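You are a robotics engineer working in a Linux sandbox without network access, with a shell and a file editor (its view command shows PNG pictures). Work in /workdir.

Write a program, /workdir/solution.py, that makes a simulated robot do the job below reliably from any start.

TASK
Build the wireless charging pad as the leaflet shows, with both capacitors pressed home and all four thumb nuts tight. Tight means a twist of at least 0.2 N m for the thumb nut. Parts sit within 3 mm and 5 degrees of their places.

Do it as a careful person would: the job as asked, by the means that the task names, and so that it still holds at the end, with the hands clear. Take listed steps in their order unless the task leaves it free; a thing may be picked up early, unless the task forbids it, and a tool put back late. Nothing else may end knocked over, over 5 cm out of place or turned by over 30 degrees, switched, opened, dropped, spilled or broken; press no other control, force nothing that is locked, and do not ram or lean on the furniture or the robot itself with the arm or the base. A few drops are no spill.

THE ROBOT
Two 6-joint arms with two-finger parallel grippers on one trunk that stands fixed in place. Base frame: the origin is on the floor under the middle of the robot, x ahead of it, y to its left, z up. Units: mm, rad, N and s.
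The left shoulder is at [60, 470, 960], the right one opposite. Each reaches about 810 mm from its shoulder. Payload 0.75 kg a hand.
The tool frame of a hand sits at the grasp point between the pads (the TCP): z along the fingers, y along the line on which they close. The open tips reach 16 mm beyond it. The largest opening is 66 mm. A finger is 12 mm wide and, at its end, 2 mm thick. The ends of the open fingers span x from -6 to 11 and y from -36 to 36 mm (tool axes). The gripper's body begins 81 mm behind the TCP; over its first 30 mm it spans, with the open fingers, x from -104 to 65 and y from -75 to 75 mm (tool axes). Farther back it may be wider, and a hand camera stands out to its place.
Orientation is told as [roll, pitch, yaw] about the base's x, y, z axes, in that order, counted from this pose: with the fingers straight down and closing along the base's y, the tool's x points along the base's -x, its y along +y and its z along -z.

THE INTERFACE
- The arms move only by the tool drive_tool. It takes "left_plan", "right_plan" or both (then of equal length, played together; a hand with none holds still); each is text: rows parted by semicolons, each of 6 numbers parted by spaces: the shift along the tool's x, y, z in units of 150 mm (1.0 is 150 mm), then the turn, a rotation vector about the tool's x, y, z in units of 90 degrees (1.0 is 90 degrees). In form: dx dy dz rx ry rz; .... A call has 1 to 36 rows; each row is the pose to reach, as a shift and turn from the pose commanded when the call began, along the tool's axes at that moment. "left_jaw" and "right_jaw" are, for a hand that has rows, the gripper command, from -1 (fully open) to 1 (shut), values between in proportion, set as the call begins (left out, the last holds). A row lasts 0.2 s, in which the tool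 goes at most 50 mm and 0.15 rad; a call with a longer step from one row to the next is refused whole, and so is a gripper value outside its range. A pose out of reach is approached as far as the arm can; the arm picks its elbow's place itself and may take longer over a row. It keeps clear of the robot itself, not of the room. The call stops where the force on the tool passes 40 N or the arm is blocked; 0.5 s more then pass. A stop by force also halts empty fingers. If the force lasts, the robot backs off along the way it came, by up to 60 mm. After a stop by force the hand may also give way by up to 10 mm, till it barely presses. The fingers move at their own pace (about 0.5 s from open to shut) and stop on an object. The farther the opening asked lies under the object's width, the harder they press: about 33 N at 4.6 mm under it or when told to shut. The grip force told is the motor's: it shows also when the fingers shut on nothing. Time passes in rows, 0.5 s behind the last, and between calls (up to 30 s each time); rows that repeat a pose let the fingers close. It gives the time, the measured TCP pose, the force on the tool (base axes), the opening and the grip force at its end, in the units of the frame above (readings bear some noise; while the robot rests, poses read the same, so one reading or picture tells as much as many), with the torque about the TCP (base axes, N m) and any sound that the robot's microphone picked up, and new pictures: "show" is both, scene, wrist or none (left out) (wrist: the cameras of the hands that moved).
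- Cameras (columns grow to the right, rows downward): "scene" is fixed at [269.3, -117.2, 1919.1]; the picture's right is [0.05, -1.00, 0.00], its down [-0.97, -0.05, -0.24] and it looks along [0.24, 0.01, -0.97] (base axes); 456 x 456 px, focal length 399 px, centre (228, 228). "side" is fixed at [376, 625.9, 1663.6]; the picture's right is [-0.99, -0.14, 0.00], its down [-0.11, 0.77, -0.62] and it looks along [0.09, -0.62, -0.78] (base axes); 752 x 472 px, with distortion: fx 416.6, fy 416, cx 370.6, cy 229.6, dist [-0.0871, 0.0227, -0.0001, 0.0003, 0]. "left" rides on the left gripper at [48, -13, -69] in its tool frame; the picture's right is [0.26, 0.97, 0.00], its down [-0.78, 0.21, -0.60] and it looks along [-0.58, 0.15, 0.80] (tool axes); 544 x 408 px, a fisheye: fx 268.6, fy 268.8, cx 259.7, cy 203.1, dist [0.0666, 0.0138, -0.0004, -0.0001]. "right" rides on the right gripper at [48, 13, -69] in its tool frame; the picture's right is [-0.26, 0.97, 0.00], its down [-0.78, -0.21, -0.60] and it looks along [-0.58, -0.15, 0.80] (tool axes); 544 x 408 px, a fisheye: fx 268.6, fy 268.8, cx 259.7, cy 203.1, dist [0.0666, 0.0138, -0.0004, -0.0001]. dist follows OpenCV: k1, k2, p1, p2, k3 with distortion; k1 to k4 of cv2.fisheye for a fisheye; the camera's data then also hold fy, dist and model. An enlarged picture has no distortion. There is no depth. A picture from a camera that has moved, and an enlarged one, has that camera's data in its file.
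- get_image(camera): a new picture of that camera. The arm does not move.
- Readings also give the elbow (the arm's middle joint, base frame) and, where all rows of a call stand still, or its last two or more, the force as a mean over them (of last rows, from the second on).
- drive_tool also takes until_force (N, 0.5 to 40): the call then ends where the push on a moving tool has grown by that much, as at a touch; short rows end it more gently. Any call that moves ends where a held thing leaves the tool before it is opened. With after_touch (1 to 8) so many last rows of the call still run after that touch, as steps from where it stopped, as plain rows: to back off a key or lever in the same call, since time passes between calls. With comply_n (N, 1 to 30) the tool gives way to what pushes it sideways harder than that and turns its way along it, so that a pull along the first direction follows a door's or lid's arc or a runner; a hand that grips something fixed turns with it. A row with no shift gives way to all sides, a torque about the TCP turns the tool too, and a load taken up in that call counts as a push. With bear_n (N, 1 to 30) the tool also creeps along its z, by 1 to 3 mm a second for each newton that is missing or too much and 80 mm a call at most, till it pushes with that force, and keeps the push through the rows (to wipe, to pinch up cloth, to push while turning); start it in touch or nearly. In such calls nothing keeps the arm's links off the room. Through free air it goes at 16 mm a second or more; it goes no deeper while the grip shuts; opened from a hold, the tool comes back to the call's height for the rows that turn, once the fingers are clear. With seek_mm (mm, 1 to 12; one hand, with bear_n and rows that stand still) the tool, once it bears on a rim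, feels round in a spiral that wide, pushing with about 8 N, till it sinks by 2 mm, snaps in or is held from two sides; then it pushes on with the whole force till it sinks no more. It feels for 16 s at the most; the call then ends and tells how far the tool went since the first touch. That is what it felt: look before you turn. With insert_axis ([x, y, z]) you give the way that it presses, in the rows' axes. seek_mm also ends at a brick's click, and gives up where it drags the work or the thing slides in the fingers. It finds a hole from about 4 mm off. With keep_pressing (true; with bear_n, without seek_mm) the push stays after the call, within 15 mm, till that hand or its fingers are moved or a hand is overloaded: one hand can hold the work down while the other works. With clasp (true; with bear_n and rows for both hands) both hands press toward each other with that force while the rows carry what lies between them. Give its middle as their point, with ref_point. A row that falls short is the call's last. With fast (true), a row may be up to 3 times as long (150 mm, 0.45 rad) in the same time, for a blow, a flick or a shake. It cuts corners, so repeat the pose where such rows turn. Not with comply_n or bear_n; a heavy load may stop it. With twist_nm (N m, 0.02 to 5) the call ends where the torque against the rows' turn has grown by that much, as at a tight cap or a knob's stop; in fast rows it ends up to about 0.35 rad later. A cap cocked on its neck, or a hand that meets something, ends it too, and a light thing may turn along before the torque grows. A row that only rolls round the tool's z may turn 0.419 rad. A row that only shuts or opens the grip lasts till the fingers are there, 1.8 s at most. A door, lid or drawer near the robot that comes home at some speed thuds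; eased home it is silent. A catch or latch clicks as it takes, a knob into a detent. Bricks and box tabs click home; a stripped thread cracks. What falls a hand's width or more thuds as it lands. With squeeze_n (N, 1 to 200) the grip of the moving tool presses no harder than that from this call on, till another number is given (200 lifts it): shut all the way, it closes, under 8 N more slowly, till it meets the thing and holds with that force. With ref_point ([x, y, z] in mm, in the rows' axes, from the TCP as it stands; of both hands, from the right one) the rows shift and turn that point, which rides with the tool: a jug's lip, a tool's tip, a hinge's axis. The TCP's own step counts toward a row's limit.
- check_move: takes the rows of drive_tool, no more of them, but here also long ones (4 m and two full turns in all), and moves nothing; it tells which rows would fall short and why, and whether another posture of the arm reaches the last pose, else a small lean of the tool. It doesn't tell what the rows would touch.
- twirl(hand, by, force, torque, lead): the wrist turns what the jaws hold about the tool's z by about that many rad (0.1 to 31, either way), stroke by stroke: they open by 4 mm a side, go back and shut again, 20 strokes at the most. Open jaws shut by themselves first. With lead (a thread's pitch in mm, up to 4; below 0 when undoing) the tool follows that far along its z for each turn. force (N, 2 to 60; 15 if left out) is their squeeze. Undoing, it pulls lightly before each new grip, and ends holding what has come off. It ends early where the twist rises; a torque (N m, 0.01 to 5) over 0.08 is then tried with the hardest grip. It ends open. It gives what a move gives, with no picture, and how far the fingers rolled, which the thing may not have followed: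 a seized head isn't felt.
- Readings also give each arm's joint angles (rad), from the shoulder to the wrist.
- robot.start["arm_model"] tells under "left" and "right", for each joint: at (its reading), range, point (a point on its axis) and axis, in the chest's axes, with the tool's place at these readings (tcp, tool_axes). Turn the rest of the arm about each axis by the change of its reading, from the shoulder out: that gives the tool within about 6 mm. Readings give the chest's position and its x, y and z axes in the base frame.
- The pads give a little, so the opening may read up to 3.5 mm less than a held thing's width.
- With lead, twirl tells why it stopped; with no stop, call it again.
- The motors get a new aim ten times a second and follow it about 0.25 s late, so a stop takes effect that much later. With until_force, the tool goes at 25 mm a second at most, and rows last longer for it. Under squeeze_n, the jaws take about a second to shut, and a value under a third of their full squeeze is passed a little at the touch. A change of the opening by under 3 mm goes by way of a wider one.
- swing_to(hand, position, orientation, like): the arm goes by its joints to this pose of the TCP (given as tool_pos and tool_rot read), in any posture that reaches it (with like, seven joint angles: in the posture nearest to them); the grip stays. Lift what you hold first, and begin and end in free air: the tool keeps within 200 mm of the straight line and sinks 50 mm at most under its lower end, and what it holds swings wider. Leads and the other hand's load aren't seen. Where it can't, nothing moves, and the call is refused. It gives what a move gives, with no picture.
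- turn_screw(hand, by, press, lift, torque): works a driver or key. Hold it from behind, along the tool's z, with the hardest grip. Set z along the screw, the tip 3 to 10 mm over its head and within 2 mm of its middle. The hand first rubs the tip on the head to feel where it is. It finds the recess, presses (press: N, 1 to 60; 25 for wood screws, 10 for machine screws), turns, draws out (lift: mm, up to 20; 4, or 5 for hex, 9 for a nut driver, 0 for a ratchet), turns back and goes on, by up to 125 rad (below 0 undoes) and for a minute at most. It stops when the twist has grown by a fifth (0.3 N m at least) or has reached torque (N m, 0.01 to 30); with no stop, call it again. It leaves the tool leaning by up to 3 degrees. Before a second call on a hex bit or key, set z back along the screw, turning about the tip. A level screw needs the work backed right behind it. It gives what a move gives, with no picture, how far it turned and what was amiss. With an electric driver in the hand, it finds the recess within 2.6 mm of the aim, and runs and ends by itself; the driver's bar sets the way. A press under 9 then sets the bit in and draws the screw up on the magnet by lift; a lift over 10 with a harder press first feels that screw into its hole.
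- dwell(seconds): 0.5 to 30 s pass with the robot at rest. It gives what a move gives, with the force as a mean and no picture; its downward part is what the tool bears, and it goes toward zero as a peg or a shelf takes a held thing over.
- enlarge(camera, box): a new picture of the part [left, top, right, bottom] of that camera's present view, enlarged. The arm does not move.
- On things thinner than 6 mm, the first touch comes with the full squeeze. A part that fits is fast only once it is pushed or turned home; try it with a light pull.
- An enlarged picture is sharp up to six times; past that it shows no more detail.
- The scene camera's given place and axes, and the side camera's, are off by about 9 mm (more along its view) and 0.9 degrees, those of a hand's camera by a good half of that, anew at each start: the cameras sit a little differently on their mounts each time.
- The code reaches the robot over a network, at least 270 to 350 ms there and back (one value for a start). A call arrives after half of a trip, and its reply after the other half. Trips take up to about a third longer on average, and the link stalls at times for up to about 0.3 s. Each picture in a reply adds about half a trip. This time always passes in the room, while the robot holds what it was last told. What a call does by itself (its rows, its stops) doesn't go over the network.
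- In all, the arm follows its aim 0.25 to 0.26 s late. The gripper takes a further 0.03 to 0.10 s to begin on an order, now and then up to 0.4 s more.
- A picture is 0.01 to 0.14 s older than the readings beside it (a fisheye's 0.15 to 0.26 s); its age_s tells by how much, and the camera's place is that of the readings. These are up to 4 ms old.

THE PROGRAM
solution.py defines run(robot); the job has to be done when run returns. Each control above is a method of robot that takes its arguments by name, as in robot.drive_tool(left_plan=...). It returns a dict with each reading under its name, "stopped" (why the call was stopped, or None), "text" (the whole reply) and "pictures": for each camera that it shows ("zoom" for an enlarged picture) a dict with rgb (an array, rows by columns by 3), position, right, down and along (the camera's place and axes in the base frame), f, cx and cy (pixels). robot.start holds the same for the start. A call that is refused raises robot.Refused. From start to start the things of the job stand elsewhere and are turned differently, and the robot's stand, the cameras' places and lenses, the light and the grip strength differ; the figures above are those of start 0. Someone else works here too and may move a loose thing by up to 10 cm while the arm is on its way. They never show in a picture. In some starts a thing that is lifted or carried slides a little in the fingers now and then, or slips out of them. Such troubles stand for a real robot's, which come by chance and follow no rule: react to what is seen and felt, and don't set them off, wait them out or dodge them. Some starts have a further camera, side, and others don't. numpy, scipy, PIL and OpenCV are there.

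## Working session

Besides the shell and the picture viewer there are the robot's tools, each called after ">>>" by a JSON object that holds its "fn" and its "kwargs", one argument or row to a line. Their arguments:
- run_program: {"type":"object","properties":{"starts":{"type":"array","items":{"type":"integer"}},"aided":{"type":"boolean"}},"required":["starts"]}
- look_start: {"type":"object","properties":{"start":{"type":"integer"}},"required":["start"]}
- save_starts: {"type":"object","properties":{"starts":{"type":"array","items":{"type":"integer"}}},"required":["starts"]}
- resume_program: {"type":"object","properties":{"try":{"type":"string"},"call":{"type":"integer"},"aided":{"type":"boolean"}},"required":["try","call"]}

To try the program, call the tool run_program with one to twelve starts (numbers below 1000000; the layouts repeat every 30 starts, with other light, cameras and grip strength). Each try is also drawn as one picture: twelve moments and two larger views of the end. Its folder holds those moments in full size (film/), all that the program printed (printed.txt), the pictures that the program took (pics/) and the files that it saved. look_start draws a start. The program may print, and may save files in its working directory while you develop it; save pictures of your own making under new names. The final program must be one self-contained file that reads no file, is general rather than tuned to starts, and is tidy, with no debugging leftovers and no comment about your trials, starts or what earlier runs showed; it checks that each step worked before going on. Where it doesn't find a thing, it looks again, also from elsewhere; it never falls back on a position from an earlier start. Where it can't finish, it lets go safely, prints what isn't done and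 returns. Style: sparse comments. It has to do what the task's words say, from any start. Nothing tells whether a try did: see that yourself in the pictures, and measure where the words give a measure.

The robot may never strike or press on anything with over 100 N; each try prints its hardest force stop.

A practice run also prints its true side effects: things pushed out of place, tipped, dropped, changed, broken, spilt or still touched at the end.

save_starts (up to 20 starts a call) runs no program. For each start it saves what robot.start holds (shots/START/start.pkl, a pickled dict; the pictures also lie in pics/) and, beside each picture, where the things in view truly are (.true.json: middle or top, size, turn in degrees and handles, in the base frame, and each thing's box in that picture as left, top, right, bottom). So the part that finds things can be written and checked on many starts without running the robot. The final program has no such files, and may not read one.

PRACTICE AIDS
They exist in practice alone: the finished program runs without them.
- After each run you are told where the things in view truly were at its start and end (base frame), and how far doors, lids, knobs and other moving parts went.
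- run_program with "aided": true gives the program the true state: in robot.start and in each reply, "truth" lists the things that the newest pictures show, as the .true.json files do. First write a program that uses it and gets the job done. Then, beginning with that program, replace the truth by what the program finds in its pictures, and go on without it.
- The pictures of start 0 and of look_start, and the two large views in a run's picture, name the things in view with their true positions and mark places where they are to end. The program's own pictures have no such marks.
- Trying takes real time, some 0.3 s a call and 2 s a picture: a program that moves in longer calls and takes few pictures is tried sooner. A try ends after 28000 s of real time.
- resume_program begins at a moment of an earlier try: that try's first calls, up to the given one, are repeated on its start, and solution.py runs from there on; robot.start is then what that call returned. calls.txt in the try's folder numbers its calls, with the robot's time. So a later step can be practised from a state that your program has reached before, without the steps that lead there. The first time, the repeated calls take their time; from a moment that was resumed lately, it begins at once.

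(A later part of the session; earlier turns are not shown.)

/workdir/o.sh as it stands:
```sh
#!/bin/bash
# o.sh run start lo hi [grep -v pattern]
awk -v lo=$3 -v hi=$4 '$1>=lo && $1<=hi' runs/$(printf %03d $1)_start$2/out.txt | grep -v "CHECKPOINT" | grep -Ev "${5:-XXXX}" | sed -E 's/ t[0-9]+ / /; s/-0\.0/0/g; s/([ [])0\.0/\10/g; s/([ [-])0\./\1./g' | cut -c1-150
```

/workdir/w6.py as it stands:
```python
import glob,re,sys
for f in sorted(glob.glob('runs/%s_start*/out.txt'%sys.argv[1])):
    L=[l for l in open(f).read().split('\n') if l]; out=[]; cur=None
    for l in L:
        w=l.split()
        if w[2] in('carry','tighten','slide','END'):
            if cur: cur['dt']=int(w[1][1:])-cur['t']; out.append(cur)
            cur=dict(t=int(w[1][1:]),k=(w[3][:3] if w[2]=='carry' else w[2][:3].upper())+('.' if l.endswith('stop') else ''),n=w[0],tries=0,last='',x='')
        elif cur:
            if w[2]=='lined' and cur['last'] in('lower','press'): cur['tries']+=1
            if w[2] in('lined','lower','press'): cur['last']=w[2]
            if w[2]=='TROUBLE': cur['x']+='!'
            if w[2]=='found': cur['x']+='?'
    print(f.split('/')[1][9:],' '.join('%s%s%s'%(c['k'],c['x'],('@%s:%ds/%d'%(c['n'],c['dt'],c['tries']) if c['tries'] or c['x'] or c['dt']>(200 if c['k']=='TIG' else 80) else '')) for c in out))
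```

>>> {"fn": "run_program", "kwargs": {
  "starts": [62,67,69,79,82,77,84,85,86,88,119,105]
}}

```text
start 62: the program ran to its end; ended at 1840 s after 600 calls; force stops 0; side effects: none; picture: runs/030_start62/film.png
truly, at the start (base frame, mm): pad base middle [500.0, 40.0, 774.0], turned -90.0 degrees; ferrite bar middle [586.0, 156.0, 746.0], turned -173.0 degrees; ferrite bar middle [611.0, 467.0, 746.0], turned -129.0 degrees; ferrite bar middle [352.0, 491.0, 746.0], turned 31.0 degrees; ferrite bar middle [448.0, 374.0, 751.0], turned -50.0 degrees; ferrite bar middle [699.0, 371.0, 746.0], turned 100.0 degrees; ferrite bar middle [307.0, 428.0, 746.0], turned 115.0 degrees; copper coil middle [531.0, 260.0, 757.0], turned -90.0 degrees; clear cover middle [541.0, -225.0, 770.0], turned -90.0 degrees; spacer middle [571.0, -403.0, 760.0], turned 76.0 degrees; spacer middle [601.0, -107.0, 765.0], turned 134.0 degrees; spacer middle [355.0, 102.0, 760.0], turned 174.0 degrees; spacer middle [494.0, -368.0, 760.0], turned -3.0 degrees; film capacitor middle [360.0, 354.0, 763.0], turned -44.0 degrees; film capacitor middle [526.0, 514.0, 758.0], turned -32.0 degrees; thumb nut middle [319.0, -15.0, 747.0], turned -109.0 degrees
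truly, at the end (base frame, mm): pad base middle [411.0, 11.0, 774.0], turned -86.0 degrees; ferrite bar middle [390.0, -38.0, 757.0], turned 94.0 degrees; ferrite bar middle [345.0, 29.0, 757.0], turned 154.0 degrees; ferrite bar middle [426.0, 35.0, 757.0], turned -146.0 degrees; ferrite bar middle [348.0, -17.0, 757.0], turned -146.0 degrees; ferrite bar middle [383.0, 56.0, 757.0], turned -86.0 degrees; ferrite bar middle [429.0, -12.0, 757.0], turned -26.0 degrees; copper coil middle [403.0, 10.0, 775.0], turned -86.0 degrees; clear cover middle [386.0, 9.0, 802.0], turned -86.0 degrees; spacer middle [462.0, -59.0, 771.0], turned 112.0 degrees; spacer middle [311.0, 78.0, 771.0], turned 167.0 degrees; spacer middle [451.0, 88.0, 771.0], turned 177.0 degrees; spacer middle [322.0, -70.0, 771.0], turned 47.0 degrees; film capacitor middle [511.0, -42.0, 770.0], turned 95.0 degrees; film capacitor middle [501.0, 78.0, 770.0], turned -86.0 degrees; thumb nut middle [462.0, -60.0, 802.0], turned 154.0 degrees

start 67: the program ran to its end; ended at 1898 s after 595 calls; force stops 0; side effects: none; picture: runs/030_start67/film.png
truly, at the start (base frame, mm): pad base middle [477.0, -6.0, 774.0], turned -89.0 degrees; ferrite bar middle [304.0, 290.0, 746.0], turned 92.0 degrees; ferrite bar middle [392.0, 461.0, 746.0], turned 126.0 degrees; ferrite bar middle [401.0, 251.0, 751.0], turned 147.0 degrees; ferrite bar middle [584.0, 429.0, 746.0], turned 18.0 degrees; ferrite bar middle [399.0, 337.0, 751.0], turned 176.0 degrees; ferrite bar middle [391.0, 191.0, 751.0], turned 140.0 degrees; copper coil middle [531.0, 210.0, 757.0], turned -90.0 degrees; clear cover middle [541.0, -275.0, 770.0], turned -90.0 degrees; spacer middle [540.0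, -473.0, 760.0], turned -139.0 degrees; spacer middle [450.0, -128.0, 760.0], turned 120.0 degrees; spacer middle [317.0, -391.0, 760.0], turned 117.0 degrees; spacer middle [297.0, -318.0, 760.0], turned -165.0 degrees; film capacitor middle [671.0, 290.0, 758.0], turned 109.0 degrees; film capacitor middle [496.0, 368.0, 764.0], turned -17.0 degrees; thumb nut middle [303.0, -219.0, 747.0], turned -121.0 degrees
truly, at the end (base frame, mm): pad base middle [411.0, 6.0, 774.0], turned -90.0 degrees; ferrite bar middle [387.0, -40.0, 757.0], turned -89.0 degrees; ferrite bar middle [428.0, 30.0, 757.0], turned 30.0 degrees; ferrite bar middle [347.0, -17.0, 757.0], turned -150.0 degrees; ferrite bar middle [428.0, -17.0, 757.0], turned -29.0 degrees; ferrite bar middle [346.0, 29.0, 757.0], turned 150.0 degrees; ferrite bar middle [387.0, 53.0, 757.0], turned 90.0 degrees; copper coil middle [403.0, 6.0, 775.0], turned -90.0 degrees; clear cover middle [388.0, 7.0, 802.0], turned -90.0 degrees; spacer middle [458.0, -67.0, 771.0], turned -93.0 degrees; spacer middle [317.0, 81.0, 771.0], turned 135.0 degrees; spacer middle [457.0, 80.0, 771.0], turned -33.0 degrees; spacer middle [317.0, -68.0, 771.0], turned -134.0 degrees; film capacitor middle [507.0, -53.0, 770.0], turned -90.0 degrees; film capacitor middle [507.0, 67.0, 770.0], turned 90.0 degrees; thumb nut middle [317.0, -68.0, 802.0], turned -142.0 degrees

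start 69: the program ran to its end; ended at 2069 s after 636 calls; force stops 0; side effects: none; picture: runs/030_start69/film.png
truly, at the start (base frame, mm): pad base middle [492.0, -50.0, 774.0], turned -94.0 degrees; ferrite bar middle [473.0, 387.0, 746.0], turned 178.0 degrees; ferrite bar middle [668.0, 305.0, 746.0], turned 24.0 degrees; ferrite bar middle [383.0, 146.0, 751.0], turned -178.0 degrees; ferrite bar middle [302.0, 268.0, 746.0], turned 51.0 degrees; ferrite bar middle [333.0, -117.0, 746.0], turned 76.0 degrees; ferrite bar middle [402.0, 233.0, 751.0], turned 88.0 degrees; copper coil middle [531.0, 160.0, 757.0], turned -90.0 degrees; clear cover middle [541.0, -325.0, 770.0], turned -90.0 degrees; spacer middle [299.0, 1.0, 760.0], turned 31.0 degrees; spacer middle [354.0, -424.0, 765.0], turned -161.0 degrees; spacer middle [472.0, -488.0, 760.0], turned 39.0 degrees; spacer middle [395.0, -571.0, 760.0], turned 32.0 degrees; film capacitor middle [672.0, 194.0, 750.0], turned 38.0 degrees; film capacitor middle [444.0, 425.0, 758.0], turned -179.0 degrees; thumb nut middle [413.0, -213.0, 752.0], turned -127.0 degrees
truly, at the end (base frame, mm): pad base middle [419.0, -31.0, 774.0], turned -95.0 degrees; ferrite bar middle [392.0, -75.0, 757.0], turned -95.0 degrees; ferrite bar middle [434.0, -56.0, 757.0], turned -35.0 degrees; ferrite bar middle [400.0, 18.0, 757.0], turned 85.0 degrees; ferrite bar middle [357.0, -2.0, 757.0], turned 145.0 degrees; ferrite bar middle [353.0, -49.0, 757.0], turned 25.0 degrees; ferrite bar middle [437.0, -9.0, 757.0], turned 25.0 degrees; copper coil middle [412.0, -30.0, 775.0], turned -94.0 degrees; clear cover middle [395.0, -29.0, 802.0], turned -95.0 degrees; spacer middle [471.0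, 39.0, 771.0], turned 42.0 degrees; spacer middle [459.0, -108.0, 771.0], turned -122.0 degrees; spacer middle [332.0, 51.0, 771.0], turned 125.0 degrees; spacer middle [319.0, -96.0, 771.0], turned 102.0 degrees; film capacitor middle [510.0, -99.0, 770.0], turned 85.0 degrees; film capacitor middle [520.0, 21.0, 770.0], turned -95.0 degrees; thumb nut middle [332.0, 51.0, 802.0], turned -174.0 degrees

start 79: the program ran to its end; ended at 1924 s after 622 calls; force stops 0; side effects: none; picture: runs/030_start79/film.png
truly, at the start (base frame, mm): pad base middle [502.0, 55.0, 774.0], turned -90.0 degrees; ferrite bar middle [304.0, 318.0, 746.0], turned 111.0 degrees; ferrite bar middle [325.0, 102.0, 746.0], turned 60.0 degrees; ferrite bar middle [445.0, 377.0, 751.0], turned 82.0 degrees; ferrite bar middle [453.0, 495.0, 746.0], turned 71.0 degrees; ferrite bar middle [301.0, -21.0, 746.0], turned -86.0 degrees; ferrite bar middle [374.0, 386.0, 751.0], turned -101.0 degrees; copper coil middle [531.0, 260.0, 757.0], turned -90.0 degrees; clear cover middle [541.0, -225.0, 770.0], turned -90.0 degrees; spacer middle [383.0, -80.0, 760.0], turned 74.0 degrees; spacer middle [295.0, -275.0, 760.0], turned -175.0 degrees; spacer middle [358.0, -221.0, 765.0], turned 156.0 degrees; spacer middle [340.0, -15.0, 760.0], turned -51.0 degrees; film capacitor middle [367.0, 468.0, 750.0], turned 179.0 degrees; film capacitor middle [537.0, 438.0, 764.0], turned 157.0 degrees; thumb nut middle [337.0, 38.0, 747.0], turned 132.0 degrees
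truly, at the end (base frame, mm): pad base middle [419.0, 6.0, 774.0], turned -85.0 degrees; ferrite bar middle [391.0, 51.0, 757.0], turned 95.0 degrees; ferrite bar middle [437.0, -16.0, 757.0], turned -25.0 degrees; ferrite bar middle [433.0, 31.0, 757.0], turned 35.0 degrees; ferrite bar middle [352.0, 24.0, 757.0], turned -25.0 degrees; ferrite bar middle [399.0, -43.0, 757.0], turned -85.0 degrees; ferrite bar middle [356.0, -23.0, 757.0], turned 35.0 degrees; copper coil middle [411.0, 6.0, 775.0], turned -85.0 degrees; clear cover middle [394.0, 5.0, 802.0], turned -85.0 degrees; spacer middle [318.0, 72.0, 771.0], turned 124.0 degrees; spacer middle [331.0, -76.0, 771.0], turned -157.0 degrees; spacer middle [470.0, -64.0, 771.0], turned 130.0 degrees; spacer middle [458.0, 83.0, 771.0], turned -49.0 degrees; film capacitor middle [520.0, -45.0, 770.0], turned -85.0 degrees; film capacitor middle [509.0, 74.0, 770.0], turned 95.0 degrees; thumb nut middle [458.0, 84.0, 802.0], turned 129.0 degrees

start 82: the program ran to its end; ended at 2061 s after 627 calls; force stops 0; side effects: none; picture: runs/030_start82/film.png
truly, at the start (base frame, mm): pad base middle [551.0, 24.0, 774.0], turned -89.0 degrees; ferrite bar middle [582.0, 363.0, 751.0], turned 175.0 degrees; ferrite bar middle [422.0, 298.0, 751.0], turned 172.0 degrees; ferrite bar middle [495.0, 495.0, 746.0], turned -111.0 degrees; ferrite bar middle [370.0, -31.0, 746.0], turned -116.0 degrees; ferrite bar middle [361.0, 207.0, 746.0], turned 116.0 degrees; ferrite bar middle [419.0, 482.0, 746.0], turned 159.0 degrees; copper coil middle [581.0, 260.0, 757.0], turned -90.0 degrees; clear cover middle [591.0, -225.0, 770.0], turned -90.0 degrees; spacer middle [342.0,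 -129.0, 760.0], turned -110.0 degrees; spacer middle [346.0, -279.0, 760.0], turned -51.0 degrees; spacer middle [574.0, -421.0, 760.0], turned -144.0 degrees; spacer middle [359.0, -243.0, 760.0], turned -103.0 degrees; film capacitor middle [482.0, 408.0, 755.0], turned -68.0 degrees; film capacitor middle [724.0, 380.0, 750.0], turned 59.0 degrees; thumb nut middle [453.0, -160.0, 752.0], turned 97.0 degrees
truly, at the end (base frame, mm): pad base middle [437.0, 10.0, 774.0], turned -84.0 degrees; ferrite bar middle [451.0, 35.0, 757.0], turned 36.0 degrees; ferrite bar middle [418.0, -39.0, 757.0], turned -84.0 degrees; ferrite bar middle [456.0, -11.0, 757.0], turned 156.0 degrees; ferrite bar middle [375.0, -19.0, 757.0], turned -144.0 degrees; ferrite bar middle [408.0, 55.0, 757.0], turned 96.0 degrees; ferrite bar middle [370.0, 28.0, 757.0], turned 156.0 degrees; copper coil middle [430.0, 10.0, 775.0], turned -84.0 degrees; clear cover middle [413.0, 9.0, 802.0], turned -84.0 degrees; spacer middle [475.0, 89.0, 771.0], turned -119.0 degrees; spacer middle [351.0, -73.0, 771.0], turned -29.0 degrees; spacer middle [336.0, 75.0, 771.0], turned -95.0 degrees; spacer middle [491.0, -59.0, 771.0], turned -128.0 degrees; film capacitor middle [526.0, 80.0, 770.0], turned -84.0 degrees; film capacitor middle [539.0, -39.0, 770.0], turned 96.0 degrees; thumb nut middle [490.0, -58.0, 802.0], turned 78.0 degrees

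start 77: the program ran to its end; ended at 1779 s after 559 calls; force stops 0; side effects: none; picture: runs/030_start77/film.png
truly, at the start (base frame, mm): pad base middle [535.0, 95.0, 774.0], turned -85.0 degrees; ferrite bar middle [444.0, 557.0, 746.0], turned 111.0 degrees; ferrite bar middle [407.0, 391.0, 751.0], turned -62.0 degrees; ferrite bar middle [387.0, 544.0, 746.0], turned -131.0 degrees; ferrite bar middle [424.0, 263.0, 751.0], turned -103.0 degrees; ferrite bar middle [506.0, 564.0, 746.0], turned -37.0 degrees; ferrite bar middle [354.0, 273.0, 746.0], turned -138.0 degrees; copper coil middle [581.0, 310.0, 757.0], turned -90.0 degrees; clear cover middle [591.0, -175.0, 770.0], turned -90.0 degrees; spacer middle [400.0, -200.0, 765.0], turned 150.0 degrees; spacer middle [370.0, 180.0, 760.0], turned -67.0 degrees; spacer middle [478.0, -109.0, 765.0], turned -101.0 degrees; spacer middle [348.0, -77.0, 760.0], turned -71.0 degrees; film capacitor middle [645.0, 554.0, 758.0], turned -110.0 degrees; film capacitor middle [738.0, 462.0, 758.0], turned 162.0 degrees; thumb nut middle [389.0, -26.0, 747.0], turned -163.0 degrees
truly, at the end (base frame, mm): pad base middle [440.0, 62.0, 774.0], turned -85.0 degrees; ferrite bar middle [454.0, 87.0, 757.0], turned 36.0 degrees; ferrite bar middle [412.0, 106.0, 757.0], turned -85.0 degrees; ferrite bar middle [373.0, 79.0, 757.0], turned 156.0 degrees; ferrite bar middle [421.0, 12.0, 757.0], turned -84.0 degrees; ferrite bar middle [459.0, 40.0, 757.0], turned -25.0 degrees; ferrite bar middle [378.0, 32.0, 757.0], turned -145.0 degrees; copper coil middle [432.0, 61.0, 775.0], turned -85.0 degrees; clear cover middle [417.0, 60.0, 802.0], turned -85.0 degrees; spacer middle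 [353.0, -20.0, 771.0], turned 171.0 degrees; spacer middle [339.0, 126.0, 771.0], turned -76.0 degrees; spacer middle [492.0, -8.0, 771.0], turned -97.0 degrees; spacer middle [479.0, 140.0, 771.0], turned -22.0 degrees; film capacitor middle [530.0, 130.0, 770.0], turned 95.0 degrees; film capacitor middle [541.0, 11.0, 770.0], turned 95.0 degrees; thumb nut middle [493.0, -8.0, 802.0], turned 159.0 degrees

start 84: the program ran to its end; ended at 1827 s after 570 calls; force stops 0; side effects: none; picture: runs/030_start84/film.png
truly, at the start (base frame, mm): pad base middle [505.0, -13.0, 774.0], turned -92.0 degrees; ferrite bar middle [379.0, 159.0, 751.0], turned -169.0 degrees; ferrite bar middle [499.0, 418.0, 746.0], turned 16.0 degrees; ferrite bar middle [579.0, 428.0, 746.0], turned -22.0 degrees; ferrite bar middle [693.0, 275.0, 746.0], turned 34.0 degrees; ferrite bar middle [402.0, 212.0, 751.0], turned 128.0 degrees; ferrite bar middle [320.0, -38.0, 746.0], turned -58.0 degrees; copper coil middle [531.0, 210.0, 757.0], turned -90.0 degrees; clear cover middle [541.0, -275.0, 770.0], turned -90.0 degrees; spacer middle [380.0, -153.0, 765.0], turned -51.0 degrees; spacer middle [325.0, 61.0, 760.0], turned 59.0 degrees; spacer middle [318.0, -337.0, 760.0], turned 114.0 degrees; spacer middle [295.0, -397.0, 760.0], turned 26.0 degrees; film capacitor middle [311.0, 300.0, 761.0], turned 178.0 degrees; film capacitor middle [358.0, 453.0, 758.0], turned 18.0 degrees; thumb nut middle [585.0, -449.0, 747.0], turned 126.0 degrees
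truly, at the end (base frame, mm): pad base middle [408.0, -1.0, 774.0], turned -95.0 degrees; ferrite bar middle [342.0, -19.0, 757.0], turned 25.0 degrees; ferrite bar middle [389.0, 48.0, 757.0], turned -95.0 degrees; ferrite bar middle [423.0, -25.0, 757.0], turned -35.0 degrees; ferrite bar middle [427.0, 21.0, 757.0], turned 25.0 degrees; ferrite bar middle [346.0, 28.0, 757.0], turned 145.0 degrees; ferrite bar middle [381.0, -45.0, 757.0], turned -95.0 degrees; copper coil middle [401.0, 0.0, 775.0], turned -95.0 degrees; clear cover middle [384.0, 2.0, 802.0], turned -95.0 degrees; spacer middle [321.0, 82.0, 771.0], turned 1.0 degrees; spacer middle [461.0, 69.0, 771.0], turned 68.0 degrees; spacer middle [448.0, -78.0, 771.0], turned -174.0 degrees; spacer middle [309.0, -67.0, 771.0], turned 68.0 degrees; film capacitor middle [509.0, 51.0, 770.0], turned -95.0 degrees; film capacitor middle [499.0, -69.0, 770.0], turned -95.0 degrees; thumb nut middle [321.0, 81.0, 802.0], turned 175.0 degrees

start 85: the program ran to its end; ended at 1994 s after 675 calls; force stops 0; side effects: none; picture: runs/030_start85/film.png
truly, at the start (base frame, mm): pad base middle [550.0, 90.0, 774.0], turned -90.0 degrees; ferrite bar middle [738.0, 427.0, 746.0], turned 112.0 degrees; ferrite bar middle [506.0, 535.0, 746.0], turned 24.0 degrees; ferrite bar middle [452.0, 357.0, 751.0], turned -119.0 degrees; ferrite bar middle [634.0, 520.0, 746.0], turned -151.0 degrees; ferrite bar middle [402.0, 354.0, 751.0], turned -76.0 degrees; ferrite bar middle [393.0, 118.0, 746.0], turned -141.0 degrees; copper coil middle [581.0, 310.0, 757.0], turned -90.0 degrees; clear cover middle [591.0, -175.0, 770.0], turned -90.0 degrees; spacer middle [360.0, 170.0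, 760.0], turned 62.0 degrees; spacer middle [416.0, -121.0, 765.0], turned -132.0 degrees; spacer middle [407.0, -224.0, 765.0], turned -142.0 degrees; spacer middle [500.0, -52.0, 765.0], turned 126.0 degrees; film capacitor middle [369.0, 449.0, 762.0], turned -145.0 degrees; film capacitor middle [573.0, 533.0, 758.0], turned 101.0 degrees; thumb nut middle [549.0, -366.0, 747.0], turned 99.0 degrees
truly, at the end (base frame, mm): pad base middle [428.0, 57.0, 774.0], turned -89.0 degrees; ferrite bar middle [444.0, 81.0, 757.0], turned 31.0 degrees; ferrite bar middle [406.0, 9.0, 757.0], turned -89.0 degrees; ferrite bar middle [404.0, 103.0, 757.0], turned 91.0 degrees; ferrite bar middle [446.0, 33.0, 757.0], turned 151.0 degrees; ferrite bar middle [364.0, 32.0, 757.0], turned 31.0 degrees; ferrite bar middle [364.0, 79.0, 757.0], turned 151.0 degrees; copper coil middle [421.0, 57.0, 775.0], turned -88.0 degrees; clear cover middle [404.0, 57.0, 802.0], turned -89.0 degrees; spacer middle [473.0, 132.0, 771.0], turned 63.0 degrees; spacer middle [476.0, -16.0, 771.0], turned -130.0 degrees; spacer middle [336.0, -19.0, 771.0], turned -109.0 degrees; spacer middle [332.0, 129.0, 771.0], turned 165.0 degrees; film capacitor middle [525.0, -1.0, 771.0], turned -88.0 degrees; film capacitor middle [523.0, 119.0, 770.0], turned 91.0 degrees; thumb nut middle [476.0, -16.0, 802.0], turned 149.0 degrees

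start 86: the program ran to its end; ended at 3084 s after 918 calls; force stops 0; side effects: none; picture: runs/030_start86/film.png
truly, at the start (base frame, mm): pad base middle [599.0, 79.0, 774.0], turned -86.0 degrees; ferrite bar middle [462.0, 419.0, 751.0], turned -169.0 degrees; ferrite bar middle [764.0, 531.0, 746.0], turned 70.0 degrees; ferrite bar middle [526.0, 599.0, 746.0], turned -20.0 degrees; ferrite bar middle [545.0, 425.0, 751.0], turned 162.0 degrees; ferrite bar middle [597.0, 555.0, 746.0], turned -154.0 degrees; ferrite bar middle [497.0, 310.0, 751.0], turned -157.0 degrees; copper coil middle [631.0, 310.0, 757.0], turned -90.0 degrees; clear cover middle [641.0, -175.0, 770.0], turned -90.0 degrees; spacer middle [570.0, -350.0, 760.0], turned -78.0 degrees; spacer middle [458.0, -187.0, 765.0], turned -49.0 degrees; spacer middle [530.0, -102.0, 765.0], turned -123.0 degrees; spacer middle [455.0, -297.0, 765.0], turned 138.0 degrees; film capacitor middle [687.0, 532.0, 758.0], turned -137.0 degrees; film capacitor middle [660.0, 442.0, 759.0], turned 55.0 degrees; thumb nut middle [415.0, 98.0, 747.0], turned 167.0 degrees
truly, at the end (base frame, mm): pad base middle [497.0, 55.0, 774.0], turned -88.0 degrees; ferrite bar middle [431.0, 77.0, 757.0], turned 152.0 degrees; ferrite bar middle [474.0, 8.0, 757.0], turned 92.0 degrees; ferrite bar middle [471.0, 102.0, 757.0], turned -88.0 degrees; ferrite bar middle [514.0, 33.0, 757.0], turned 152.0 degrees; ferrite bar middle [512.0, 79.0, 757.0], turned -148.0 degrees; ferrite bar middle [433.0, 30.0, 757.0], turned -148.0 degrees; copper coil middle [489.0, 55.0, 775.0], turned -89.0 degrees; clear cover middle [473.0, 54.0, 802.0], turned -88.0 degrees; spacer middle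 [400.0, 127.0, 771.0], turned 59.0 degrees; spacer middle [405.0, -22.0, 771.0], turned -18.0 degrees; spacer middle [545.0, -17.0, 771.0], turned -137.0 degrees; spacer middle [540.0, 131.0, 771.0], turned -131.0 degrees; film capacitor middle [590.0, 119.0, 770.0], turned 92.0 degrees; film capacitor middle [594.0, -1.0, 770.0], turned 92.0 degrees; thumb nut middle [540.0, 131.0, 802.0], turned 103.0 degrees

start 88: the program ran to its end; ended at 2208 s after 695 calls; force stops 0; side effects: none; picture: runs/030_start88/film.png
truly, at the start (base frame, mm): pad base middle [600.0, 90.0, 774.0], turned -90.0 degrees; ferrite bar middle [624.0, 541.0, 746.0], turned 36.0 degrees; ferrite bar middle [744.0, 529.0, 746.0], turned 81.0 degrees; ferrite bar middle [528.0, 542.0, 746.0], turned -43.0 degrees; ferrite bar middle [428.0, 498.0, 746.0], turned 30.0 degrees; ferrite bar middle [553.0, 428.0, 751.0], turned 39.0 degrees; ferrite bar middle [457.0, 277.0, 751.0], turned 122.0 degrees; copper coil middle [631.0, 310.0, 757.0], turned -90.0 degrees; clear cover middle [641.0, -175.0, 770.0], turned -90.0 degrees; spacer middle [422.0, -305.0, 760.0], turned -150.0 degrees; spacer middle [398.0, -178.0, 760.0], turned -71.0 degrees; spacer middle [455.0, 10.0, 760.0], turned 179.0 degrees; spacer middle [392.0, -125.0, 760.0], turned 61.0 degrees; film capacitor middle [758.0, 299.0, 754.0], turned -91.0 degrees; film capacitor middle [672.0, 207.0, 758.0], turned -174.0 degrees; thumb nut middle [422.0, 162.0, 747.0], turned 63.0 degrees
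truly, at the end (base frame, mm): pad base middle [485.0, 58.0, 774.0], turned -88.0 degrees; ferrite bar middle [502.0, 35.0, 757.0], turned -28.0 degrees; ferrite bar middle [460.0, 105.0, 757.0], turned -88.0 degrees; ferrite bar middle [421.0, 33.0, 757.0], turned 32.0 degrees; ferrite bar middle [420.0, 80.0, 757.0], turned 152.0 degrees; ferrite bar middle [501.0, 82.0, 757.0], turned 32.0 degrees; ferrite bar middle [462.0, 11.0, 757.0], turned 92.0 degrees; copper coil middle [477.0, 58.0, 775.0], turned -89.0 degrees; clear cover middle [462.0, 58.0, 802.0], turned -88.0 degrees; spacer middle [534.0, -14.0, 771.0], turned 26.0 degrees; spacer middle [389.0, 129.0, 771.0], turned 66.0 degrees; spacer middle [529.0, 134.0, 771.0], turned 150.0 degrees; spacer middle [394.0, -18.0, 771.0], turned 63.0 degrees; film capacitor middle [583.0, 1.0, 770.0], turned 92.0 degrees; film capacitor middle [579.0, 121.0, 770.0], turned 92.0 degrees; thumb nut middle [529.0, 134.0, 802.0], turned 52.0 degrees

start 119: the program ran to its end; ended at 2140 s after 695 calls; force stops 0; side effects: none; picture: runs/030_start119/film.png
truly, at the start (base frame, mm): pad base middle [541.0, 101.0, 774.0], turned -85.0 degrees; ferrite bar middle [412.0, 511.0, 746.0], turned 173.0 degrees; ferrite bar middle [361.0, 444.0, 746.0], turned 103.0 degrees; ferrite bar middle [345.0, 205.0, 746.0], turned 78.0 degrees; ferrite bar middle [432.0, 268.0, 751.0], turned 169.0 degrees; ferrite bar middle [740.0, 421.0, 746.0], turned 131.0 degrees; ferrite bar middle [537.0, 463.0, 751.0], turned 151.0 degrees; copper coil middle [581.0, 310.0, 757.0], turned -90.0 degrees; clear cover middle [603.0, -175.0, 770.0], turned -88.0 degrees; spacer middle [521.0, -288.0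, 765.0], turned 177.0 degrees; spacer middle [450.0, -279.0, 765.0], turned 157.0 degrees; spacer middle [541.0, -356.0, 760.0], turned -173.0 degrees; spacer middle [367.0, -234.0, 760.0], turned -156.0 degrees; film capacitor middle [524.0, 528.0, 758.0], turned 66.0 degrees; film capacitor middle [747.0, 531.0, 758.0], turned -43.0 degrees; thumb nut middle [408.0, -153.0, 752.0], turned 163.0 degrees
truly, at the end (base frame, mm): pad base middle [436.0, 65.0, 774.0], turned -85.0 degrees; ferrite bar middle [369.0, 82.0, 757.0], turned 155.0 degrees; ferrite bar middle [408.0, 110.0, 757.0], turned 95.0 degrees; ferrite bar middle [374.0, 35.0, 757.0], turned -145.0 degrees; ferrite bar middle [416.0, 16.0, 757.0], turned 95.0 degrees; ferrite bar middle [450.0, 90.0, 757.0], turned -144.0 degrees; ferrite bar middle [455.0, 43.0, 757.0], turned 155.0 degrees; copper coil middle [428.0, 64.0, 775.0], turned -85.0 degrees; clear cover middle [412.0, 63.0, 802.0], turned -84.0 degrees; spacer middle [489.0, -4.0, 771.0], turned -31.0 degrees; spacer middle [336.0, 130.0, 771.0], turned -34.0 degrees; spacer middle [350.0, -17.0, 771.0], turned -122.0 degrees; film capacitor middle [526.0, 134.0, 770.0], turned -85.0 degrees; film capacitor middle [537.0, 14.0, 770.0], turned -85.0 degrees; thumb nut middle [489.0, -5.0, 802.0], turned 140.0 degrees; thumb nut middle [336.0, 130.0, 802.0], turned 77.0 degrees

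start 105: the program ran to its end; ended at 2013 s after 638 calls; force stops 0; side effects: none; picture: runs/030_start105/film.png
truly, at the start (base frame, mm): pad base middle [519.0, 84.0, 774.0], turned 78.0 degrees; ferrite bar middle [727.0, 470.0, 746.0], turned -81.0 degrees; ferrite bar middle [452.0, 429.0, 751.0], turned -133.0 degrees; ferrite bar middle [349.0, 596.0, 746.0], turned 141.0 degrees; ferrite bar middle [300.0, 320.0, 746.0], turned 86.0 degrees; ferrite bar middle [364.0, 410.0, 751.0], turned 106.0 degrees; ferrite bar middle [324.0, 165.0, 746.0], turned 131.0 degrees; copper coil middle [531.0, 310.0, 757.0], turned -90.0 degrees; clear cover middle [541.0, -175.0, 770.0], turned -90.0 degrees; spacer middle [310.0, -136.0, 760.0], turned -172.0 degrees; spacer middle [532.0, -293.0, 765.0], turned -90.0 degrees; spacer middle [309.0, -74.0, 760.0], turned -61.0 degrees; spacer middle [422.0, -217.0, 765.0], turned -134.0 degrees; film capacitor middle [429.0, 535.0, 758.0], turned -68.0 degrees; film capacitor middle [614.0, 516.0, 750.0], turned -23.0 degrees; thumb nut middle [343.0, 14.0, 747.0], turned -64.0 degrees
truly, at the end (base frame, mm): pad base middle [380.0, 55.0, 774.0], turned 90.0 degrees; ferrite bar middle [404.0, 8.0, 757.0], turned 90.0 degrees; ferrite bar middle [444.0, 31.0, 757.0], turned 150.0 degrees; ferrite bar middle [363.0, 78.0, 757.0], turned 150.0 degrees; ferrite bar middle [404.0, 101.0, 757.0], turned 90.0 degrees; ferrite bar middle [444.0, 78.0, 757.0], turned -150.0 degrees; ferrite bar middle [363.0, 31.0, 757.0], turned -150.0 degrees; copper coil middle [388.0, 55.0, 775.0], turned 90.0 degrees; clear cover middle [403.0, 54.0, 802.0], turned -90.0 degrees; spacer middle [474.0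, 128.0, 771.0], turned -111.0 degrees; spacer middle [474.0, -20.0, 771.0], turned -77.0 degrees; spacer middle [334.0, 128.0, 771.0], turned -31.0 degrees; spacer middle [333.0, -20.0, 771.0], turned -105.0 degrees; film capacitor middle [283.0, 115.0, 770.0], turned -90.0 degrees; film capacitor middle [283.0, -5.0, 770.0], turned -90.0 degrees; thumb nut middle [474.0, 128.0, 802.0], turned 147.0 degrees
```

```bash
cd /workdir && export OMP_NUM_THREADS=1 && for s in 62 67 69 79 82 77 84 85 86 88 119 105; do echo "$s: $(cat runs/030_start$s/printed.txt | head -3) | tight $(grep -c 'clinch.*tight' runs/030_start$s/out.txt) | snaps $(grep -c 'HEARD.*snap' runs/030_start$s/out.txt) | pops $(grep -c 'HEARD.*pop' runs/030_start$s/out.txt) | $(grep HEARD runs/030_start$s/out.txt | grep -v snap | tr '\n' ';')"; done; python3 w6.py 030
```

```text
62:  | tight 4 | snaps 2 | pops 0 | 
67:  | tight 4 | snaps 2 | pops 0 | 
69:  | tight 4 | snaps 2 | pops 0 | 
79:  | tight 4 | snaps 2 | pops 0 | 
82:  | tight 4 | snaps 2 | pops 0 | 
77:  | tight 4 | snaps 2 | pops 0 | 
84:  | tight 4 | snaps 2 | pops 0 | 
85:  | tight 4 | snaps 2 | pops 0 | 
86:  | tight 4 | snaps 2 | pops 0 | 
88:  | tight 4 | snaps 2 | pops 0 | 
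119:  | tight 4 | snaps 2 | pops 0 | 
105:  | tight 4 | snaps 2 | pops 0 | 
105 thu. fer. SLI fer fer@83:56s/1 fer fer fer@135:74s/2 fer. fer@171:92s/5 coi@203:70s/1 cap cap. cap. cap spa spa spa spa spa spa@350:57s/1 cov thu TIG thu TIG thu TIG@523:215s/0 thu TIG
119 thu.?@32:34s/0 thu. thu. SLI fer fer fer@108:54s/1 fer fer fer@142:79s/1 fer@166:69s/1 coi coi@190:64s/1 cap cap cap spa spa@281:181s/5 spa@360:77s/1 spa spa cov@434:66s/1 thu@457:53s/2 TIG thu thu TIG thu TIG thu TIG@625:231s/0
62 thu. spa. SLI fer fer@83:57s/1 fer fer@121:66s/1 fer. fer@155:51s/1 fer coi@187:64s/1 cap cap spa spa spa spa cov thu@352:54s/1 TIG thu TIG@423:207s/0 thu@491:56s/2 TIG thu@545:70s/2 TIG
67 thu. SLI fer fer fer@84:72s/2 fer@108:62s/2 fer fer coi@162:77s/2 cap cap. cap spa spa@264:92s/2 spa spa@317:131s/3 cov thu TIG thu TIG thu@481:60s/1 TIG thu@534:82s/2 TIG
69 spa. fer. SLI fer fer fer@99:65s/1 fer@119:60s/1 fer@138:76s/2 fer. fer coi@191:94s/3 cap cap. cap. cap. cap spa@301:60s/1 spa spa spa cov thu TIG thu TIG thu TIG!@521:107s/0 TIG thu@558:83s/1 TIG@582:218s/0
77 thu. thu. SLI fer fer fer fer fer fer coi cap cap spa spa spa spa cov@289:59s/1 thu@309:58s/1 TIG thu TIG thu thu TIG@427:247s/0 thu TIG
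79 thu. thu. spa. spa. fer. fer. SLI fer@118:50s/1 fer fer fer@170:68s/1 fer@192:70s/2 fer coi cap cap. cap@283:81s/1 spa@313:70s/2 spa spa spa@380:69s/1 cov thu@426:54s/1 TIG thu TIG thu TIG thu TIG
82 fer. SLI fer fer fer fer fer?@118:23s/0 fer@122:53s/1 fer. fer coi cap.?@184:28s/0 cap. cap.?@203:31s/0 cap. cap cap. cap.?@251:72s/0 cap. cap spa spa@318:79s/2 spa spa cov thu TIG thu TIG@470:207s/0 thu TIG thu TIG
84 spa. fer. SLI fer fer@88:60s/1 fer fer@125:60s/1 fer fer@159:85s/3 coi?@187:18s/0 coi cap cap. cap spa spa spa spa@323:58s/1 cov thu TIG thu TIG thu@458:64s/2 TIG thu@511:79s/3 TIG
85 thu. spa. fer.?@55:18s/0 fer. SLI fer fer fer fer fer@143:59s/1 fer. fer@175:64s/2 coi cap cap@232:153s/3 spa@292:54s/1 spa spa@335:55s/1 spa cov@376:62s/2 thu TIG thu TIG thu TIG@539:239s/0 thu@624:60s/1 TIG
86 thu. thu. SLI fer fer fer fer fer fer.?@143:32s/0 fer.?@149:46s/0 fer.?@161:42s/0 fer.?@172:42s/0 fer.?@183:59s/0 cap. cap.!!!!!!!!!!!!!!!!!!!!!!!!!@212:601s/0 fer. fer@369:58s/1 coi@388:56s/1 cap cap. cap thu. SLI spa@483:98s/4 spa spa@537:79s/3 spa. spa cov@597:64s/1 thu TIG thu@666:57s/1 TIG thu TIG@732:221s/0 thu@793:53s/1 TIG@811:299s/0
88 cap. thu. spa. SLI fer fer fer fer fer. fer fer. fer coi@189:73s/2 cap cap. cap. cap spa. SLI spa spa@324:90s/3 spa spa cov thu TIG thu TIG thu@526:62s/2 TIG@547:265s/0 thu@634:90s/3 TIG
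```

```bash
cd /workdir && ./o.sh 030 86 140 260 | cut -c1-220 | head -120
```

```text
awk: fatal: cannot open file `runs/024_start86/out.txt' for reading: No such file or directory
```

```bash
cd /workdir && ./o.sh 030 69 519 560 | cut -c1-200 | head -50; echo ------; ./o.sh 030 85 232 292 'grep -v base' | cut -c1-170 | head -90
```

```text
------awk: fatal: cannot open file `runs/024_start69/out.txt' for reading: No such file or directory
awk: fatal: cannot open file `runs/024_start85/out.txt' for reading: No such file or directory
```

```bash
cd /workdir && cat o.sh; ./o.sh 30 86 140 260 | cut -c1-220 | head -120
```

```text
#!/bin/bash
# o.sh run start lo hi [grep -v pattern]
awk -v lo=$3 -v hi=$4 '$1>=lo && $1<=hi' runs/$(printf %03d $1)_start$2/out.txt | grep -v "CHECKPOINT" | grep -Ev "${5:-XXXX}" | sed -E 's/ t[0-9]+ / /; s/-0\.0/0/g; s/([ [])0\.0/\10/g; s/([ [-])0\./\1./g' | cut -c1-150
143 base .82 595 [.3 -.4 .1 0 0 .1]
143 base .81 602 [-.1 0 .5 0 -.1 0]
143 inspect ferrite bar .78 381 [-.2 -.1 -.5 -.9 .4 -.1]
143 routes ferrite bar [15.9]
143 carry ferrite bar l(769,528,746 t0) w50 l38 q0.51 g5 -> l(479,437,751 t0) w50 l38 q1.02 g8 stop
145 refit ferrite bar .61 192 True [1.3 -.1 0 0 0 .6] 
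149 found ferrite bar .74/1.45 (770,528,746 t0)
149 routes ferrite bar [16.5]
149 carry ferrite bar l(770,528,746 t0) w50 l38 q0.50 g5 -> l(479,437,751 t0) w50 l38 q1.02 g8 stop
150 refit ferrite bar .66 140 True [-.1 -.4 0 0 0 -.4] 
151 home l -1 [1.2 .7 4.2 .1 -.5 .1] bias [-.1 2.1 3.7 0 1.7 -.4] q2 .52
152 home l -1 [.8 .5 1.2 .1 0 .1] bias [-.1 1.5 5.8 -1.8 .5 1.7] q2 .50
153 reached [-.4 .4 -.9 .1 0 .1]
154 shut 49.90 of 50 25.60
154 held .33/0.31 192 px .5 NEW [-.1 0 0 -.1 -1.3 .1] w 49.9
161 found ferrite bar .77/1.51 (773,528,746 t0)
161 routes ferrite bar [19.5]
161 carry ferrite bar l(773,528,746 t0) w50 l38 q0.45 g5 -> l(479,437,751 t0) w50 l38 q1.02 g8 stop
162 refit ferrite bar .67 191 True [.5 -.4 0 0 0 .9] 
163 home l -1 [-.3 .2 .1 -.1 -.1 -.1] bias [-.1 1.5 5.8 -1.8 .5 1.7] q2 .49
164 reached [-.4 .3 1.3 0 -.3 -.1]
165 shut 50.20 of 50 25.00
165 held .37/0.35 192 px .6 NEW [-.1 .1 -.2 0 -.7 0] w 50.2
165 skew [.1 .5] [0 0 .1 -.1 -.4 0]
172 found ferrite bar .78/1.50 (775,529,746 t0)
172 routes ferrite bar [23.5]
172 carry ferrite bar l(775,529,746 t0) w50 l38 q0.49 g8 -> l(479,437,751 t0) w50 l38 q1.02 g8 stop
173 refit ferrite bar .72 192 True [.1 -.1 .1 0 0 .6] 
174 home l -1 [-.3 .5 -.1 -.1 .3 -.1] bias [-.6 .3 7.9 -1.5 -1.6 1.3] q2 .50
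175 reached [-1.1 .2 -.5 -.1 .3 -.1]
176 shut 50.80 of 50 24.50
176 held .39/0.37 137 px 1.0 NEW [-.5 .2 .3 0 .7 0] w 50.8
176 skew [-.3 -1.0] [-.1 0 -.3 .1 1.0 0]
183 found ferrite bar .74/1.48 (776,529,746 t0)
183 routes ferrite bar [24.9]
183 carry ferrite bar l(776,529,746 t0) w50 l38 q0.49 g8 -> l(479,437,751 t0) w50 l38 q1.02 g8 stop
184 refit ferrite bar .71 192 True [.2 0 0 0 0 -.4] 
185 home l -1 [.9 -.7 2.3 .1 -.4 -.2] bias [-.4 1.8 6.4 -.2 .5 -.8] q2 .51
186 reached [-.5 -.8 -.8 .1 -.2 -.2]
187 shut 50.80 of 50 25.40
187 held .37/0.30 192 px 1.1 NEW [-.4 .2 .1 -.3 -1.4 .5] w 50.8
187 skew [-.1 1.5] [0 0 -.1 -.1 -1.4 -.1]
194 found ferrite bar .77/1.53 (780,528,744 t3)
194 routes ferrite bar [1000.0]
197 refit ferrite bar .73 563 False [-.4 .1 .6 .3 1.5 -.2] 
197 routes ferrite bar [1000.0]
197 carry capacitor l(692,529,761 t0) w20 l30 q0.80 g9 -> l(407,-43,761 t0) w20 l30 q1.09 g9 stop
198 refit capacitor .85 276 True [.3 .7 -.4 .1 -.1 -.4] .25
199 home l -1 [.1 .2 -1.2 .1 .3 0] bias [-.3 -.3 8.5 .5 -1.6 -2.2] q2 .80
201 reached [1.1 -.2 .5 0 -.2 0]
202 shut 19.10 of 20 24.60
202 held .78/0.57 251 px 1.2 NEW [-.1 -.3 -.2 0 .5 -.5] w 19.1
202 skew [-.2 -.3] [.2 .2 -.1 .2 -.2 0]
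204 held .77/0.67 240 px 1.0  [.1 0 0 -.1 1.1 .2] w 19.1
205 home l -1 [-.4 2.0 -.8 .1 .1 .2] bias [-.6 .9 6.4 -.6 -.4 -.5] q2 1.10
206 down [.4 1.2 .3 -.2 -.2 .1]
209 refit capacitor .86 214 True [.2 -.2 -.2 -.2 -.1 .4] .27
209 routes ferrite bar [1000.0]
212 refit ferrite bar .67 666 False [-.4 -.1 .3 -.3 .1 -.1] 
212 routes ferrite bar [1000.0]
212 carry capacitor l(668,439,758 t83) w42 l15 q0.82 g9 -> l(575,437,755 t90) w42 l8 q1.25 g9 stop
214 refit capacitor .81 639 False [.6 -.8 -.1 -.7 -1.2 -.5] .31
215 home l 1 [1.2 .4 1.2 -.1 0 -.2] bias [-.6 1.7 -.4 .3 -.8 1.2] q2 .83
216 home l 1 [1.0 .3 .7 .1 0 -.2] bias [-.8 .7 1.7 .3 -2.8 -.1] q2 .83
217 reached [.4 .5 -.1 0 0 -.2]
218 shut 40.90 of 42 25.50
218 held .67/0.39 283 px 1.7 NEW [.2 -.1 -1.4 -.3 -1.2 0] w 40.9
218 skew [-.4 1.3] [.2 -.1 -.2 .3 .5 0]
220 held .78/0.58 297 px 1.5 NEW [-.5 0 .3 0 1.4 .1] w 40.9
221 home l 1 [.4 .1 .4 -.1 -.1 -.2] bias [-1.2 .8 2.0 1.5 -2.7 -2.2] q2 1.27
222 down [.3 0 -.6 -.1 -.1 -.2]
225 refit capacitor .87 304 True [-1.4 -.9 -.1 0 0 -.1] .17
225 routes ferrite bar [1000.0]
228 refit ferrite bar .66 667 False [.1 .1 .1 0 .3 0] 
228 routes ferrite bar [1000.0]
228 TROUBLE a ferrite bar is out of reach
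230 routes ferrite bar [1000.0]
233 refit ferrite bar .70 615 False [.2 -.1 -.3 .4 -.4 .2] 
233 routes ferrite bar [1000.0]
233 TROUBLE a ferrite bar is out of reach
235 routes ferrite bar [1000.0]
238 refit ferrite bar .71 576 False [-.1 .2 -.1 -.7 0 -.5] 
238 routes ferrite bar [1000.0]
238 TROUBLE a ferrite bar is out of reach
240 routes ferrite bar [1000.0]
243 refit ferrite bar .65 655 False [0 -.1 .3 -.1 .1 0] 
243 routes ferrite bar [1000.0]
243 TROUBLE a ferrite bar is out of reach
245 routes ferrite bar [1000.0]
248 refit ferrite bar .67 604 False [.1 .1 -.4 .5 .3 .2] 
248 routes ferrite bar [1000.0]
248 TROUBLE a ferrite bar is out of reach
250 routes ferrite bar [1000.0]
253 refit ferrite bar .73 573 False [.1 0 -.1 -.2 -.3 .1] 
253 routes ferrite bar [1000.0]
253 TROUBLE a ferrite bar is out of reach
255 routes ferrite bar [1000.0]
258 refit ferrite bar .70 599 False [.2 0 .1 -.2 -.5 -.1] 
258 routes ferrite bar [1000.0]
258 TROUBLE a ferrite bar is out of reach
260 routes ferrite bar [1000.0]
```

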